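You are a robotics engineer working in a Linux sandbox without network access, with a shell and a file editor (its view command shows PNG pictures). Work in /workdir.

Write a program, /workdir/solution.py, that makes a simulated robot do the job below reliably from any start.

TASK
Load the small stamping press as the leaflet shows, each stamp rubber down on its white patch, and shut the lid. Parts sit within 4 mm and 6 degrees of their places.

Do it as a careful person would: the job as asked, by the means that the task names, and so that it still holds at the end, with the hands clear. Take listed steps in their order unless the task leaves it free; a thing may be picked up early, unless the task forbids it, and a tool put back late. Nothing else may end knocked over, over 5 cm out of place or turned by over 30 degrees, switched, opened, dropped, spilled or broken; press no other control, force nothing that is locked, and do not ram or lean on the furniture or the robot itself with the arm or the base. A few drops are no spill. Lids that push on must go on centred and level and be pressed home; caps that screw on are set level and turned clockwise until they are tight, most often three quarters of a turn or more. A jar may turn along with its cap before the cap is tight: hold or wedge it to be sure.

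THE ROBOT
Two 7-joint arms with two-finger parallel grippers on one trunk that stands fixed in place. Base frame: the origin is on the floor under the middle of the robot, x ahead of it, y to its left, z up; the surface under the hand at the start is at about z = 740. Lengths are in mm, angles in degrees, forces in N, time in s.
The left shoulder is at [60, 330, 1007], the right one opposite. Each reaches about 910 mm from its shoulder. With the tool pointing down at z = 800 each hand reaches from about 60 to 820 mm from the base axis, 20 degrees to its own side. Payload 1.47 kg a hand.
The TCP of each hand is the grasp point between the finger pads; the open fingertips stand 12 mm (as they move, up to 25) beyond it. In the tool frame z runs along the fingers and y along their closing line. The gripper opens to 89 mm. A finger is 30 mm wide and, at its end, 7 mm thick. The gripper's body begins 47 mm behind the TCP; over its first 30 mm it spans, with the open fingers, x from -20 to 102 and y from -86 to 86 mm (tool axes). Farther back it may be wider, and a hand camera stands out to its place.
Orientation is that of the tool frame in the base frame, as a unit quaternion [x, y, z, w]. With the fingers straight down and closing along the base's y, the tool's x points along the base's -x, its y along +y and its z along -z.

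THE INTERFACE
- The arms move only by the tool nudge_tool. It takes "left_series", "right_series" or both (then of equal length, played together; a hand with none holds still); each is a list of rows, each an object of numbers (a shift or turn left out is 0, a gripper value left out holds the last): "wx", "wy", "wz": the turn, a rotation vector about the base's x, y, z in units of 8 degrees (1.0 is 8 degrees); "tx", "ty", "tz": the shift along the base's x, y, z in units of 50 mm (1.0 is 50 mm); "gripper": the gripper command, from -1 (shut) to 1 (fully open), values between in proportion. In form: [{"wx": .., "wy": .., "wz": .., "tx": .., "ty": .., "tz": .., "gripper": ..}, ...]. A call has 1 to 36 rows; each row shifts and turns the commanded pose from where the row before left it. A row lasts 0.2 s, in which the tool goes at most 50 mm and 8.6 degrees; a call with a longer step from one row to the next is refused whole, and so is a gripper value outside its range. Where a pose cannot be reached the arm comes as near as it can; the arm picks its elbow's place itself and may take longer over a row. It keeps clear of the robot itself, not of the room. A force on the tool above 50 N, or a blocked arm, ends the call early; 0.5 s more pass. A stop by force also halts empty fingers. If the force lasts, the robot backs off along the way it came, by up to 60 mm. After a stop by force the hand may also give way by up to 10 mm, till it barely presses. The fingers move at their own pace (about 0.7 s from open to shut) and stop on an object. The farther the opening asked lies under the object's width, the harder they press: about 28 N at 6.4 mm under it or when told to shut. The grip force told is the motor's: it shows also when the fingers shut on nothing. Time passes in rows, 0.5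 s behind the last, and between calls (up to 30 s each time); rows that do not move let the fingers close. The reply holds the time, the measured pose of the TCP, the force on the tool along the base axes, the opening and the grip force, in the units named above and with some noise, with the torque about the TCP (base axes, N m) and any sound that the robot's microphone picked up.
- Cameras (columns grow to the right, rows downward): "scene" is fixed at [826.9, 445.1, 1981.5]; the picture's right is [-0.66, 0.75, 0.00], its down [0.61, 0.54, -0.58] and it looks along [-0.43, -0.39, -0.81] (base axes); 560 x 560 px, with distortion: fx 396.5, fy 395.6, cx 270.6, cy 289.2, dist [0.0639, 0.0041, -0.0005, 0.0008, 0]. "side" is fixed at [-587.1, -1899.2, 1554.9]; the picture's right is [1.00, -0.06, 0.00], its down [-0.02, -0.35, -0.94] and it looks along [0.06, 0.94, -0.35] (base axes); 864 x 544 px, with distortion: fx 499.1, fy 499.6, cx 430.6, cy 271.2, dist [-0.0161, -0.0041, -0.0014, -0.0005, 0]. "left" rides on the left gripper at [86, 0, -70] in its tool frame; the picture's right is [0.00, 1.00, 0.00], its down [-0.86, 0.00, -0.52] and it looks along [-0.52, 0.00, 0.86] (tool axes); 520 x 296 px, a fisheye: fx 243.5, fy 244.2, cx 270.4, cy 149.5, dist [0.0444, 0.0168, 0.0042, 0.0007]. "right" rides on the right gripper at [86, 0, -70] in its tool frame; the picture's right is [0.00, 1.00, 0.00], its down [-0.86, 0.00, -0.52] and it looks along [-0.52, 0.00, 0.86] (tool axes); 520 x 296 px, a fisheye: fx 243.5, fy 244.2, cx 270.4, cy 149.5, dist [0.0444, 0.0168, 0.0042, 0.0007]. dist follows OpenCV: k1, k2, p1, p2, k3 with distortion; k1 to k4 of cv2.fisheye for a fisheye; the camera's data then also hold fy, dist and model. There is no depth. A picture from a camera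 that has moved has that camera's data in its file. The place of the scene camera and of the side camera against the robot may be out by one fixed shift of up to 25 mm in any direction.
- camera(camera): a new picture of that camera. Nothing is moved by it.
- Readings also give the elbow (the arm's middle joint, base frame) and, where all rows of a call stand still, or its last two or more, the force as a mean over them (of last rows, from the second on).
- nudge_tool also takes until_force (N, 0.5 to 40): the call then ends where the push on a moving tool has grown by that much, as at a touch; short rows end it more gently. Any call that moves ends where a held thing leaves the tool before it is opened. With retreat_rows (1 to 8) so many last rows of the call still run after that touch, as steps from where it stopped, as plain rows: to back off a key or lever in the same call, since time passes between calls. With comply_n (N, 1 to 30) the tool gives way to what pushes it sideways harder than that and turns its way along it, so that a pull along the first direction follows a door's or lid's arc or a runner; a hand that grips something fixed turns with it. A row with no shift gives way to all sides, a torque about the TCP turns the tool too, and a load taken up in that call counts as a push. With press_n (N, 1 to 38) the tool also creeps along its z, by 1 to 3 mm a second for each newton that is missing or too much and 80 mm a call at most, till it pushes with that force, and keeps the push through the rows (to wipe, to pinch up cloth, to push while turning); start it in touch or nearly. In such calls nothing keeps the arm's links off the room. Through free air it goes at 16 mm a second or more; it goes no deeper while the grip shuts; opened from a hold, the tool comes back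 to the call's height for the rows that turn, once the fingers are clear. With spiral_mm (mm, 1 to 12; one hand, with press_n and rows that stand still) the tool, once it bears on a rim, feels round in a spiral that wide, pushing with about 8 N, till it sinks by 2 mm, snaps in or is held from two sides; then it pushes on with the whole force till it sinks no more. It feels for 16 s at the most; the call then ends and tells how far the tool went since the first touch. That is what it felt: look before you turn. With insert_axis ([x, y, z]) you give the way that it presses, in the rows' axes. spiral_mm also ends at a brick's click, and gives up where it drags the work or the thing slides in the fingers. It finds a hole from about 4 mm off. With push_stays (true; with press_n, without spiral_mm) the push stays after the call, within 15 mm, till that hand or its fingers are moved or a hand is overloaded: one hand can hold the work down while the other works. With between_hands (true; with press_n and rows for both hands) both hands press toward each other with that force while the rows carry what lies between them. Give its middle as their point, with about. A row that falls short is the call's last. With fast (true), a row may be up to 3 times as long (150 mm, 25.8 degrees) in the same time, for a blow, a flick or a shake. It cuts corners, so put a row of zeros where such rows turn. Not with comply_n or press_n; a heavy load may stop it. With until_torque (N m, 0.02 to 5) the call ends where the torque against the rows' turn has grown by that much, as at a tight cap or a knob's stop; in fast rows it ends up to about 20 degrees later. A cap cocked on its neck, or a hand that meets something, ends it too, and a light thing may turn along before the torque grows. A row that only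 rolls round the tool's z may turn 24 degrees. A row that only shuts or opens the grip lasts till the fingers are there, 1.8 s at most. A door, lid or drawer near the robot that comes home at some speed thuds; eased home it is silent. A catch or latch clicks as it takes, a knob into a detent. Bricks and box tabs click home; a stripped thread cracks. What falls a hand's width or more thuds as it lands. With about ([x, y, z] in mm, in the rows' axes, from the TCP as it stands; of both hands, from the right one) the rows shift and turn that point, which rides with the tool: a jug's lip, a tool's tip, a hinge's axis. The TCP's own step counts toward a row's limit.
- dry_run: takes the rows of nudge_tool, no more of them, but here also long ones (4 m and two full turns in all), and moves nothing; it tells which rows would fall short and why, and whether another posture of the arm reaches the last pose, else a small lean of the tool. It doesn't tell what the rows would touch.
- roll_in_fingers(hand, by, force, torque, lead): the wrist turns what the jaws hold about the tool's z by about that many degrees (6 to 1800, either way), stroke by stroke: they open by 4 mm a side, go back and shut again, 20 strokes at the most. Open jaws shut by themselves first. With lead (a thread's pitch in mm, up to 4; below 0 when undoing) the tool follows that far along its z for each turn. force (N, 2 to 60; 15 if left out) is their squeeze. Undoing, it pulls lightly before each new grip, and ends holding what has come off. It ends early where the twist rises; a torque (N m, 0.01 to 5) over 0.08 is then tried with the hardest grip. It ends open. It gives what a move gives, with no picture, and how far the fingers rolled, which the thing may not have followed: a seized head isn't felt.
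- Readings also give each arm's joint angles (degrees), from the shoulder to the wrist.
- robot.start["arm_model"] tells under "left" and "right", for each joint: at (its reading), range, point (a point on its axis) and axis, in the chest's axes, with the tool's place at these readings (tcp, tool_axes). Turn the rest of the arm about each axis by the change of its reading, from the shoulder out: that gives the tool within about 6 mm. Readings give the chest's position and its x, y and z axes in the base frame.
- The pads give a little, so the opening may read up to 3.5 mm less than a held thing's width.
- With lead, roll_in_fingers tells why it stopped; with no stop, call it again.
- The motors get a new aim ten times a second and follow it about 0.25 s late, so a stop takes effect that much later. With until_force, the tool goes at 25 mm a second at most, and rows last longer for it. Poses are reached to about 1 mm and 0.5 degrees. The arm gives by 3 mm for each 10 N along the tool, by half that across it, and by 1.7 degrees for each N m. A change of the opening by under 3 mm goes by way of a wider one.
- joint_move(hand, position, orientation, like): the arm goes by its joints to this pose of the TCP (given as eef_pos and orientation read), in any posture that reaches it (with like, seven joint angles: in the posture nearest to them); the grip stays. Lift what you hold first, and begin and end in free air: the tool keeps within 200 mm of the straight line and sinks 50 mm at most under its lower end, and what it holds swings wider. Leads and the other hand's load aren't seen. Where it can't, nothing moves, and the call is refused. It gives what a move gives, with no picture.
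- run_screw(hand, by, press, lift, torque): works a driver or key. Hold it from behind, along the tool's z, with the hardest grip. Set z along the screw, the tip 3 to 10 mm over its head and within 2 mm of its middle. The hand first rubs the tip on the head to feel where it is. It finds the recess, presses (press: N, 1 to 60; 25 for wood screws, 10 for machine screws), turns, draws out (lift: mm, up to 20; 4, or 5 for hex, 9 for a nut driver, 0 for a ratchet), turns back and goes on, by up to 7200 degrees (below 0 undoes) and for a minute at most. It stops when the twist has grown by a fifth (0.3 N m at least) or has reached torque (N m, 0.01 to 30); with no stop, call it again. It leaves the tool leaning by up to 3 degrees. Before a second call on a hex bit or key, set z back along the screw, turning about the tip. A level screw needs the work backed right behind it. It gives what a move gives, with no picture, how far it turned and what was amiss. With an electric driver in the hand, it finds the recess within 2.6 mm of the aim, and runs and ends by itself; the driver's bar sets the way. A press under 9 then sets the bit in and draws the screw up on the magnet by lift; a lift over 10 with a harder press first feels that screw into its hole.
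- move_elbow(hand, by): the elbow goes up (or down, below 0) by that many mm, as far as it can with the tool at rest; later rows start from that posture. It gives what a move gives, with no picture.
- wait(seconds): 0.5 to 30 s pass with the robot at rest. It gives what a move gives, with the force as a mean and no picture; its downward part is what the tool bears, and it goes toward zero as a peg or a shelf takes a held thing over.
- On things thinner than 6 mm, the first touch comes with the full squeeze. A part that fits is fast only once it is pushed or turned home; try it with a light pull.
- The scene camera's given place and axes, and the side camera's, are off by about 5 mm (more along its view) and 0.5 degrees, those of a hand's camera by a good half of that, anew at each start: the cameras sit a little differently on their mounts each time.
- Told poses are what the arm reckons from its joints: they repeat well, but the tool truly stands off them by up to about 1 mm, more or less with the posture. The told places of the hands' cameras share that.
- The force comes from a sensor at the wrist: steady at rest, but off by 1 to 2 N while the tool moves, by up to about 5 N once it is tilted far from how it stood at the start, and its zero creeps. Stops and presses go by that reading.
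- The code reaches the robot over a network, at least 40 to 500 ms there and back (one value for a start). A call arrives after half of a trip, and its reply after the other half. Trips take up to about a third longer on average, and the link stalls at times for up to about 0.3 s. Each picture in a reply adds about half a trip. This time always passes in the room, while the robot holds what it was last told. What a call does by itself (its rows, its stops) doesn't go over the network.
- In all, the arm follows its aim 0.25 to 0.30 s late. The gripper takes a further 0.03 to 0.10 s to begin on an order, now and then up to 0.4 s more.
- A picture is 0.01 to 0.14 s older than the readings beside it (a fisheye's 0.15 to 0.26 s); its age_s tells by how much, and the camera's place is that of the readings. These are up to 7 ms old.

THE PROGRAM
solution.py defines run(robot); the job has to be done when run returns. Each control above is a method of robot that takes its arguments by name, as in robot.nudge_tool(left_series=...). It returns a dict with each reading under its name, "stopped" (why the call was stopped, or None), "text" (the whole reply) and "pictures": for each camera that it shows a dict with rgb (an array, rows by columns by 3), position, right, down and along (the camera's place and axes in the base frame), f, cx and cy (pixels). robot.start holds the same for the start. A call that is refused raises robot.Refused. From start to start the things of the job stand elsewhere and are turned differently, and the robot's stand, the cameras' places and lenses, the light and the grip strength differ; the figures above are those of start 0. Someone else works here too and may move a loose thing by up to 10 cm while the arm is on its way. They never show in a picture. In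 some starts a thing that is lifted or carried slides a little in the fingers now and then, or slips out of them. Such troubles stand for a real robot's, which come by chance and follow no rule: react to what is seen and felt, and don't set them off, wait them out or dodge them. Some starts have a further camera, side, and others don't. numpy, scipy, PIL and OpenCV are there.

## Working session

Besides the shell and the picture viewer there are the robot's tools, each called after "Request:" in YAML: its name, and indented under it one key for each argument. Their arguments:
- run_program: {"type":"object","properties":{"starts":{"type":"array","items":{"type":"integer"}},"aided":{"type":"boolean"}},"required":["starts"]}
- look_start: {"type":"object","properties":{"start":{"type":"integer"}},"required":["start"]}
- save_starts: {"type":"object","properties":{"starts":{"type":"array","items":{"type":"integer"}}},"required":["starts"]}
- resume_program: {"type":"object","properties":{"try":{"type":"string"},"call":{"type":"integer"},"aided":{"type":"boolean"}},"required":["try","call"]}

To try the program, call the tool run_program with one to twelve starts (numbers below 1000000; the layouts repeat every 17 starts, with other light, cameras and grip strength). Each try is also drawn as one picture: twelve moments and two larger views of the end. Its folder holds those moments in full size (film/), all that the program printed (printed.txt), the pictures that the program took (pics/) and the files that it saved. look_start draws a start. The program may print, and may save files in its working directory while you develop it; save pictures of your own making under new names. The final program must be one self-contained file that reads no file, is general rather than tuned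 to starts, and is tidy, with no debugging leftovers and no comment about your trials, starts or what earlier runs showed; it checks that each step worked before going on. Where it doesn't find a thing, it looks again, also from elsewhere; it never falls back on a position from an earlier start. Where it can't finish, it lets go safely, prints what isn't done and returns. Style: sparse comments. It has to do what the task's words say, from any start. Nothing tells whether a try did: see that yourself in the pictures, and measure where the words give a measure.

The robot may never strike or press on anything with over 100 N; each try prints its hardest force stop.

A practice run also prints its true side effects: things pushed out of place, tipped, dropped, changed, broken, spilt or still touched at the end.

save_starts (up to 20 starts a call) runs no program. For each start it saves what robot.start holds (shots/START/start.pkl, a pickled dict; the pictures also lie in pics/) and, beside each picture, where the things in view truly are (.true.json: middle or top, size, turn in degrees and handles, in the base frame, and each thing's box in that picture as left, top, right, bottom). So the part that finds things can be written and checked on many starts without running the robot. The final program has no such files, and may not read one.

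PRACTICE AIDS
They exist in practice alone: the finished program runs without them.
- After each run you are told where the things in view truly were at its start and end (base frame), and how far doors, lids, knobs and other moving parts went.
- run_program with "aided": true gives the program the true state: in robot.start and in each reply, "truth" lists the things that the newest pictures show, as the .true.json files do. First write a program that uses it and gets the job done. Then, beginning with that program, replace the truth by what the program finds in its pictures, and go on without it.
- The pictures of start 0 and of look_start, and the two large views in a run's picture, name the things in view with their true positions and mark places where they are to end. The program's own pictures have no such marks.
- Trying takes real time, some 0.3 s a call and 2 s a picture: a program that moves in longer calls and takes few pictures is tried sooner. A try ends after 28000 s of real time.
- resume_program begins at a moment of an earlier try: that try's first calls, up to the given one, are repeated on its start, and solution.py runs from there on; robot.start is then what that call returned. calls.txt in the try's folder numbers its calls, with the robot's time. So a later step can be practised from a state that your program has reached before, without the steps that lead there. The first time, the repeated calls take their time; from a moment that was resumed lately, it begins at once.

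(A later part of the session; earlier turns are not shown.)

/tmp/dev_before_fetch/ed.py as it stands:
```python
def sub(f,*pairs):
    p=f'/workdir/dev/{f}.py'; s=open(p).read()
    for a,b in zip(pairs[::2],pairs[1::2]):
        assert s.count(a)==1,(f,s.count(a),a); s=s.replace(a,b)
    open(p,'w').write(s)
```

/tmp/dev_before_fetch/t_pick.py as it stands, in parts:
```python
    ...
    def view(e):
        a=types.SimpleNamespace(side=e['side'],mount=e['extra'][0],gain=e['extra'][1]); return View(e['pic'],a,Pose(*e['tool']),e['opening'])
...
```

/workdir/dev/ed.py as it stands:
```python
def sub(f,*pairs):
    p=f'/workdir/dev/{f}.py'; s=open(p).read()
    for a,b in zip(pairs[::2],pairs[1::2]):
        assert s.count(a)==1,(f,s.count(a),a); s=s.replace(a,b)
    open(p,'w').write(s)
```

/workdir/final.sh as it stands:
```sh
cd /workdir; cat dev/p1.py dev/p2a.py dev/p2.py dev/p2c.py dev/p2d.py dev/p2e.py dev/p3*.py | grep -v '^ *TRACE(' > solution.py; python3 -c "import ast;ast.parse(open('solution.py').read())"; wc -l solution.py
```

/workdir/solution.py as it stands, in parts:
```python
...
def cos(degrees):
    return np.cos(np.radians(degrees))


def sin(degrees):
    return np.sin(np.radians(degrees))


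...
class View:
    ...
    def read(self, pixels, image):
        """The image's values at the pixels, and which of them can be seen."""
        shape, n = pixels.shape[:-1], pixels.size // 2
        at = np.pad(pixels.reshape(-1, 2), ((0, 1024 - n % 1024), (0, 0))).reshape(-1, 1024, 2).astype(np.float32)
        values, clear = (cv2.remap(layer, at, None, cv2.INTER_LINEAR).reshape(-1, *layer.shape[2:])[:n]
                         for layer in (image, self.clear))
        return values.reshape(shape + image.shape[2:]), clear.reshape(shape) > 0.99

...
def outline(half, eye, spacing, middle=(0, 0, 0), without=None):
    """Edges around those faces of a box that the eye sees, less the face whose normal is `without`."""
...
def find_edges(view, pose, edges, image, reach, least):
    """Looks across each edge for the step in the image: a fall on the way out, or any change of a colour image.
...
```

```bash
cd /workdir && cat dev/p2a.py dev/p2.py
```

```text
    def ray(self, pixels):
        flat = (np.asarray(pixels, float) - self.centre) / self.focal
        t = r = np.linalg.norm(flat, axis=-1, keepdims=True) + 1e-9
        for _ in range(8):
            t = r / np.polyval(np.r_[self.dist[::-1], 1], t * t)
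        return np.concatenate([flat / r * np.sin(t), np.cos(t)], -1) @ self.camera().R.T

    def onto(self, pixels, height):
        rays, eye = self.ray(pixels), self.camera().p
        return eye + rays * (height - eye[2]) / np.minimum(rays[..., 2:], -1e-3)

    @cached_property
    def clear(self):
        """1 where the picture is not hidden by the hand's own fingers."""
        mask = np.ones(self.rgb.shape[:2], np.uint8)
        inner, tip = self.opening / 2 - 0.5, tip_reach(self.opening) + 1
        for sign in (-1, 1):
            for width, near, far in ((9, tip - 14, tip), (16, tip - 44, tip - 11), (22, tip - 75, tip - 44)):
                grid = np.mgrid[-16:16:3j, inner:inner + width:3j, near:far:4j].reshape(3, -1).T * (1, sign, 1)
                cv2.fillConvexPoly(mask, cv2.convexHull(np.int32(self.project(self.tool @ grid))), 0)
        return cv2.erode(mask, np.ones((3, 3)), borderValue=0).astype(np.float32)

    @cached_property
    def logs(self):
        """Logarithms of the colours, without the camera's cast."""
        return np.log(cv2.GaussianBlur(self.rgb, (0, 0), 0.6) * self.arm.gain + 12).astype(np.float32)

    @cached_property
    def hue(self):
        """Red over green and blue over green."""
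        return self.logs[..., ::2] - self.logs[..., 1:2]

    def read(self, pixels, image):
        """The image's values at the pixels, and which of them can be seen."""
        shape, n = pixels.shape[:-1], pixels.size // 2
        at = np.pad(pixels.reshape(-1, 2), ((0, 1024 - n % 1024), (0, 0))).reshape(-1, 1024, 2).astype(np.float32)
        values, clear = (cv2.remap(layer, at, None, cv2.INTER_LINEAR).reshape(-1, *layer.shape[2:])[:n]
                         for layer in (image, self.clear))
        return values.reshape(shape + image.shape[2:]), clear.reshape(shape) > 0.99

    def sample(self, points, image):
        return self.read(self.project(points), image)


def ramp(value, low, high):
    return np.clip((value - low) / (high - low), 0, 1).astype(np.float32)


def wooden(view):
    return (np.abs(view.hue - (0.18, -0.29)) < (0.1, 0.14)).all(-1).astype(np.float32)


def grey(view):
    return ramp(np.linalg.norm(view.hue - (0.01, -0.04), axis=-1), 0.2, 0.12)


def teal(view):
    return ramp(view.hue[..., 1] - 0.35 * view.hue[..., 0], 0.03, 0.2) * ramp(view.hue[..., 0], -0.1, -0.3)


def red(view):
    return ramp(view.hue[..., 0], 0.3, 0.6) * ramp(view.hue[..., 1], -0.4, -0.25)


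def lilac(view):
    return ramp(view.hue.min(-1), 0.0, 0.1)


def plane(middle, half, step, height):
    """A level grid of points; x runs along the columns and y along the rows."""
    xs, ys = (middle[i] + np.arange(-half[i], half[i] + step / 2, step) for i in (0, 1))
    return np.stack(np.broadcast_arrays(xs, ys[:, None], float(height)), -1)


def blobs(mask):
    labels = ndimage.label(mask)[0]
    return [np.argwhere(labels[box] == i + 1) + (box[0].start, box[1].start)
            for i, box in enumerate(ndimage.find_objects(labels))]


def measure_cast(view):
    """Channel gains that give the table its usual colour."""
    colours, seen = view.sample(plane((520, 0), (280, 550), 8, TABLE), view.rgb)
    r, g, b = colours[seen].T
    wood = np.median(colours[seen][(r > 1.06 * g) & (g > 1.15 * b) & (g > 40)], axis=0)
    return vec(1.21, 1, 0.725) * wood[1] / wood


def nudged(pose, change):
    return pose @ Pose(change[:3], rot(change[3:6], 1))


def line(a, b, outward, spacing):
    """Points along an edge, each with the edge's direction and the way out of the body."""
    a, b = np.asarray(a, float), np.asarray(b, float)
    n = max(3, int(np.linalg.norm(b - a) / spacing))
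    points = a + np.outer((np.arange(n) + 1) / (n + 1), b - a)
    return np.stack(np.broadcast_arrays(points, unit(b - a), unit(outward)), 1)


def outline(half, eye, spacing, middle=(0, 0, 0), without=None):
    """Edges around those faces of a box that the eye sees, less the face whose normal is `without`."""
    half, eye = np.asarray(half, float), eye - middle
    faces = [s * axis for axis in (X, Y, Z) for s in (-1, 1)]
    shown = [eye @ f > np.abs(f) @ half and not np.array_equal(f, without) for f in faces]
    edges = [np.zeros((0, 3, 3))]
    for (f, f_shown), (g, g_shown) in itertools.permutations(zip(faces, shown), 2):
        if f_shown and not g_shown and f @ g == 0:
            centre, run = middle + (f + g) * half, np.cross(f, g) * half
            edges.append(line(centre - run, centre + run, g, spacing))
    return np.concatenate(edges)


def find_edges(view, pose, edges, image, reach, least):
    """Looks across each edge for the step in the image: a fall on the way out, or any change of a colour image.
    Returns the edge points that have one, the pixels found and the picture's normals there."""
    at = view.project(pose @ edges[:, 0])
    along, out = (view.project(pose @ (edges[:, 0] + 0.5 * edges[:, i])) - at for i in (1, 2))
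    along /= np.linalg.norm(along, axis=1, keepdims=True) + 1e-9
    normal = along[:, ::-1] * (1, -1)
    normal *= np.where((normal * out).sum(1) < 0, -1, 1)[:, None]
    offsets = np.arange(-reach - 1.5, reach + 1.6, 0.5)
    pixels = (at[:, None, None] + offsets[:, None, None] * normal[:, None, None]
              + np.arange(-1.5, 2)[:, None] * along[:, None, None])
    values, seen = view.read(pixels, image)
    profile = values.mean(2)
    step = profile[:, :-4] - profile[:, 4:]
    step, offsets = np.linalg.norm(step, axis=2) if step.ndim == 3 else step, offsets[2:-2]
    peak = (step[:, 1:-1] >= step[:, :-2]) & (step[:, 1:-1] > step[:, 2:])
    liking = np.where(peak, step[:, 1:-1], 0) * np.exp(-0.7 * (offsets[1:-1] / reach) ** 2)
    rows, k = np.arange(len(at)), liking.argmax(1) + 1
    before, top, after = (step[rows, k + i] for i in (-1, 0, 1))
    offset = offsets[k] + 0.25 * (before - after) / np.minimum(before - 2 * top + after, -1e-6)
    visible = seen.all((1, 2))
    good = visible & (top > least) & (liking.max(1) > 0)
    return edges[good, 0], (at + offset[:, None] * normal)[good], normal[good], visible.sum()


def fit_marks(views, pose, marks, freedom, reaches, calibrate=False):
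    """Moves the pose until the marks found in the views meet their points. `marks(view, pose, reach)` gives
    results as of find_edges. Returns the pose and the share of the visible marks that agree with it."""
    arm, start, change = views[0].arm, pose, np.zeros(6)
    spread = np.r_[np.maximum(freedom, 1e-3), [2, 2, 3.5, 0.3, 0.3, 0.3] if calibrate else []]
    for reach in reaches:
        found = [(view, *result) for view in views for result in marks(view, pose, reach)]

        def misses(x):
            moved, mount = nudged(start, x), x[6:] if calibrate else None
            return np.concatenate([((view.project(moved @ points, mount) - pixels) * normals).sum(1)
                                   for view, points, pixels, normals, _ in found])

        def residuals(scaled):
            miss = misses(scaled * spread) / max(0.5, reach / 4)
            return np.r_[np.sign(miss) * np.sqrt(np.log1p(miss ** 2)), scaled]

        x = np.r_[change, arm.mount if calibrate else []]
        x = least_squares(residuals, x / spread, max_nfev=12).x * spread
        change, pose = x[:6], nudged(start, x)
        if calibrate:
            arm.mount = x[6:]
    return pose, (np.abs(misses(x)) < 1.2).sum() / max(12, sum(f[-1] for f in found))


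# ---------------------------------------------------------------- finding the press

FRAME, WELL, RIM, FLOOR = vec(91, 115), vec(75, 99), 758.0, 744.0
DOT = vec(-83, -107, RIM)


def spot_dot(view, pose, reach):
    patch = pose @ plane(DOT, (7 + reach, 7 + reach), 0.5, RIM)
    weight, seen = view.sample(patch, red(view))
    if not seen.all() or not 25 < weight.sum() / 4 < 160:
        return np.zeros((0, 3)), np.zeros((0, 2)), np.zeros((0, 2)), 0
    middle = view.project((patch * weight[..., None]).sum((0, 1)) / weight.sum())
    return np.tile(DOT, (12, 1)), np.tile(middle, (12, 1)), np.tile(np.eye(2), (6, 1)), 12


def press_marks(view, pose, reach):
    eye = pose.inv @ view.camera().p
    outer = outline((*FRAME, 8.5), eye, 8, Z * (RIM - 8.5))
    outer = outer[outer[:, 0, 0] < FRAME[0] - 1]
    if reach > 4:
        return [find_edges(view, pose, outer, grey(view), reach, 0.3), spot_dot(view, pose, reach)]
    inner, well = [np.zeros((0, 3, 3))], np.r_[WELL, 0]
    for side in (X, -X, Y, -Y):
        if (side * well - eye) @ side > 0.25 * (eye[2] - RIM):
            middle, run = side * well + Z * RIM, np.cross(Z, side) * well
            inner.append(line(middle - run, middle + run, -side, 8))
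    return [find_edges(view, pose, outer, view.rgb, reach, 14), spot_dot(view, pose, reach),
            find_edges(view, pose, np.concatenate(inner), view.rgb.mean(2), reach, 6)]


def find_press(views):
    """Tries a dark frame in every direction around each red dot."""
    rim, around = (np.concatenate([line((*a, RIM), (*b, RIM), Z, 12)[:, 0] for a, b in zip(c, np.roll(c, 1, 0))])
                   for c in ((FRAME + margin) * [(1, 1), (1, -1), (-1, -1), (-1, 1)] for margin in (-7, 14)))
    turns = np.array([rot(Z, yaw) for yaw in range(0, 360, 2)])
    greys, best = [grey(view) * (view.logs.mean(2) < np.percentile(view.logs, 70)) for view in views], (0.5, None)
    for view in views:
        for blob in blobs(red(view) * view.clear > 0.3):
            dot = view.onto(blob.mean(0)[::-1], RIM)
            if not 3 <= len(blob) < 400 or not 150 < dot[0] < 1000 or abs(dot[1]) > 700:
                continue
            shares = []
            for ring in (rim, around):
                points = dot + (ring - DOT) @ turns.transpose(0, 2, 1)
                values, seen = np.array([v.sample(points, g) for v, g in zip(views, greys)]).swapaxes(0, 1)
                shares.append((values * seen).sum((0, 2)) / np.maximum(seen.sum((0, 2)), 0.7 * len(ring)))
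            score = shares[0] - shares[1]
            if score.max() > best[0]:
                R = turns[score.argmax()]
                best = score.max(), Pose(dot - R @ DOT, R)
    return best[1]


# ---------------------------------------------------------------- finding the sheets in their holder

SLOT = 746.0


@dataclass(frozen=True)
class Sheet:
    """Its frame lies as the press's will: z is the face that ends up, and x points up while it stands in the holder."""
    name: str
    half: tuple
    slot: float
    rest: float
    face: callable
    back: callable


def black(view):
    return ramp(view.logs.mean(2) - np.percentile(view.logs, 70), -0.7, -1.0)


def lit_grey(view):
    return grey(view) * (1 - black(view))


PAD = Sheet("the foam pad", (74, 98, 2), -40, FLOOR, black, black)
GRID = Sheet("the grid sheet", (74, 98, 1), 0, FLOOR + 4, lit_grey, black)
CARD = Sheet("the card", (57, 81, 0.5), 40, FLOOR + 5.5, lilac, grey)


def agreed_steps(maps, yaw, gain=1):
    """Steps from row to row that all level maps show when they are turned by the yaw."""
    steps, seen, turn = [], [], cv2.getRotationMatrix2D((len(maps[0]) // 2,) * 2, yaw, 1)
    for image in (cv2.warpAffine(m, turn, m.shape[:2]) for m in maps):
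        change = np.linalg.norm(cv2.Sobel(cv2.blur(image[..., :3], (5, 1)), -1, 0, 1), axis=2)
        steps.append(cv2.dilate(np.tanh(gain * change), np.ones((3, 1))))
        seen.append(cv2.erode(image[..., 3], np.ones((5, 5))) > 0.99)
    return np.where(np.sum(seen, 0) >= 2, np.where(seen, steps, 1).min(0), 0.5).astype(np.float32)


def upper_edges(views, near, height, length):
    """Straight edges of that length that the views agree on at that height, as poses with z across the edge."""
    step, half, found = 2.0, 150, []
    maps = [np.dstack(view.sample(plane(near, (half * step,) * 2, step, height), view.logs)).astype(np.float32)
            for view in views]
    for yaw in range(-51, 52, 3):
        kernel = np.r_[np.full(12, -0.5 / 24), np.full(int(length / step), step / length), np.full(12, -0.5 / 24)]
        score = cv2.GaussianBlur(cv2.filter2D(agreed_steps(maps, yaw), -1, kernel[None]), (0, 0), 1)
        for row, column in np.argwhere((score > 0.35) & (score == cv2.dilate(score, np.ones((11, 41))))):
            R = rot(Z, yaw)
            middle = np.r_[near[:2], height] + R @ vec(column - half, row - half, 0) * step
            found.append((score[row, column], Pose(middle, R @ np.c_[Z, X, Y])))
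    return sorted(found, key=lambda f: -f[0])[:60]


def find_sheet(views, sheet, near):
    """Needs views of both its sides."""
    half = np.array(sheet.half, float)
    strip = plane((half[0] - 18, 0), (8, half[1] - 10), 4, 0)
    looks = [(view, sheet.face(view), sheet.back(view)) for view in views]

    def likeness(pose):
        shares = {1: [0], -1: [0]}
        for view, face, back in looks:
            sight = unit(view.camera().p - pose @ (X * half[0])) @ pose.R[:, 2]
            values, seen = view.sample(pose @ strip, face if sight > 0 else back)
            if abs(sight) > 0.12 and seen.mean() > 0.4:
                shares[np.sign(sight)].append(values[seen].mean())
        return min(1.0, 2.5 * max(shares[1]), 2.5 * max(shares[-1])) * (max(shares[1]) + max(shares[-1]) + 2) / 4

    def marks(view, pose, reach):
        edges = outline(half, pose.inv @ view.camera().p, 5)
        return [find_edges(view, pose, edges[edges[:, 0, 0] > half[0] - 55], view.rgb, reach, 10)]

    poses = [(score, edge @ Pose(-X * half[0], rot(X, flip)))
             for score, edge in upper_edges(views, near, SLOT + 2 * half[0], 2 * half[1]) for flip in (0, 180)]
    score, pose = max(((score * likeness(pose), pose) for score, pose in poses), key=lambda f: f[0], default=(0, None))
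    if score < 0.3:
        return None
    pose, share = fit_marks(views, pose, marks, (1, 10, 10, 4, 0.5, 0.5), (8, 4, 2, 2))
    return pose if share > 0.55 else None


def find_fallen(views, sheet, press):
    """A sheet that lies on the press, in the press's frame."""
    def marks(view, pose, reach):
        return [find_edges(view, pose, outline((*sheet.half[:2], 0), 100 * Z, 5, sheet.half[2] * Z), view.rgb, reach, 6)]

    step, half, found = 2.0, 130, []
    points = press @ plane((0, 0), (half * step,) * 2, step, RIM)
    maps = [np.dstack(view.sample(points, view.logs)).astype(np.float32) for view in views]
    for yaw in range(-48, 49, 3):
        score = 0
        for axis in (0, 1):
            kernel = np.zeros([int(2 * sheet.half[i] / step) + 1 for i in (1 - axis, axis)], np.float32)
            kernel[[0, -1]] = 0.25 / kernel.shape[1]
            agreed = cv2.filter2D(agreed_steps(maps, yaw + 90 * axis, 3), -1, kernel)
            score = score + np.rot90(agreed, -axis)
        for row, column in np.argwhere((score > 0.35) & (score == cv2.dilate(score, np.ones((11, 11))))):
            middle = rot(Z, yaw) @ vec(column - half, row - half, 0) * step
            found.append((score[row, column], press @ Pose.flat(*middle[:2], RIM, yaw)))
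    fits = [fit_marks(views, pose, marks, (10, 10, 6, 5, 5, 4), (8, 4, 2, 2))
            for _, pose in sorted(found, key=lambda f: -f[0])[:8]]
    pose, share = max(fits, key=lambda fit: fit[1], default=(None, 0))
    return press.inv @ pose if share > 0.5 else None
```

```bash
cd /workdir && python3 - <<'E'
exec(open('dev/ed.py').read())
sub('p2','''        return [find_edges(view, pose, outline((*sheet.half[:2], 0), 100 * Z, 5, sheet.half[2] * Z), view.rgb, reach, 6)]

    step, half, found = 2.0, 130, []
''','''        return [find_edges(view, pose, edges, view.rgb, reach, 6)]

    step, half, found = 2.0, 130, []
    edges = outline((*sheet.half[:2], 0), 100 * Z, 5, sheet.half[2] * Z)
''')
E
sh final.sh && python3 dev/lint.py; cp solution.py dev/final_v1.py
cat > dev/judge.py <<'E'
"""usage: python3 dev/judge.py < text of the reply ; judges 'truly, at the end' lines"""
import sys,re,numpy as np
PL=[('teal',-26,87,0),('teal',29,87,0),('teal',63,45,90),('teal',63,-45,90),('star',31.3,5.23,0),('butterfly',29.4,55.3,-15),('daisy',-21.8,42.4,0),('greeting',2.2,-58.3,0),('leaf',-35.2,-15.9,20),('heart',-.9,-16.3,0)]
def R(a): a=np.radians(a); return np.array([[np.cos(a),-np.sin(a)],[np.sin(a),np.cos(a)]])
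def wrap(a,p): return (a+p/2)%p-p/2
def judge(line):
    T=[(n.strip(),np.array(eval(p)),float(y)) for n,p,y in re.findall(r'([a-z\- ]+) middle (\[[^\]]*\]), turned (-?[\d.]+)',line)]
    _,c,yaw=[t for t in T if 'stamping press' in t[0]][0]; o=c[:2]+R(yaw)@[-3.5,0]; out=[]; worst=[0,0]
    for n,x,y,a,z,sym in [('foam',0,0,0,746,180),('grid',0,0,0,749,180),('lilac',-18,-18,0,750,360)]+[(n,x-18,y-18,a+180,753 if n=='teal' else 754,180 if n=='teal' else 360) for n,x,y,a in PL]:
        g=np.r_[o+R(yaw)@[x,y],z]; c=[t for t in T if n in t[0]]
        if not c: out.append(n[:2]+'?'); continue
        t=min(c,key=lambda t:np.linalg.norm(t[1]-g)); d=np.linalg.norm(t[1]-g); e=wrap(t[2]-yaw-a,sym)
        out.append(f'{n[:2]}{d:.1f}'+(f'/y{e:.0f}' if abs(e)>2 else '')); worst=np.maximum(worst,(d,abs(e)))
    return ' '.join(out)+f'  worst {worst[0]:.1f} mm {worst[1]:.0f} deg'
if __name__=='__main__':
    for l in sys.stdin:
        if 'at the end (base' in l: print(judge(l))
E
ls runs/046_start127
```

```text
2109 solution.py
once: ['__matmul__', '__add__']
undefined: {'trouble'}
doubt 853 unused {'pose', 'views'}
template 903 unused {'step'}
attr never read: set()
calls.txt
film
film.png
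log.pkl
pics
printed.txt
solution.py
trace.txt
```

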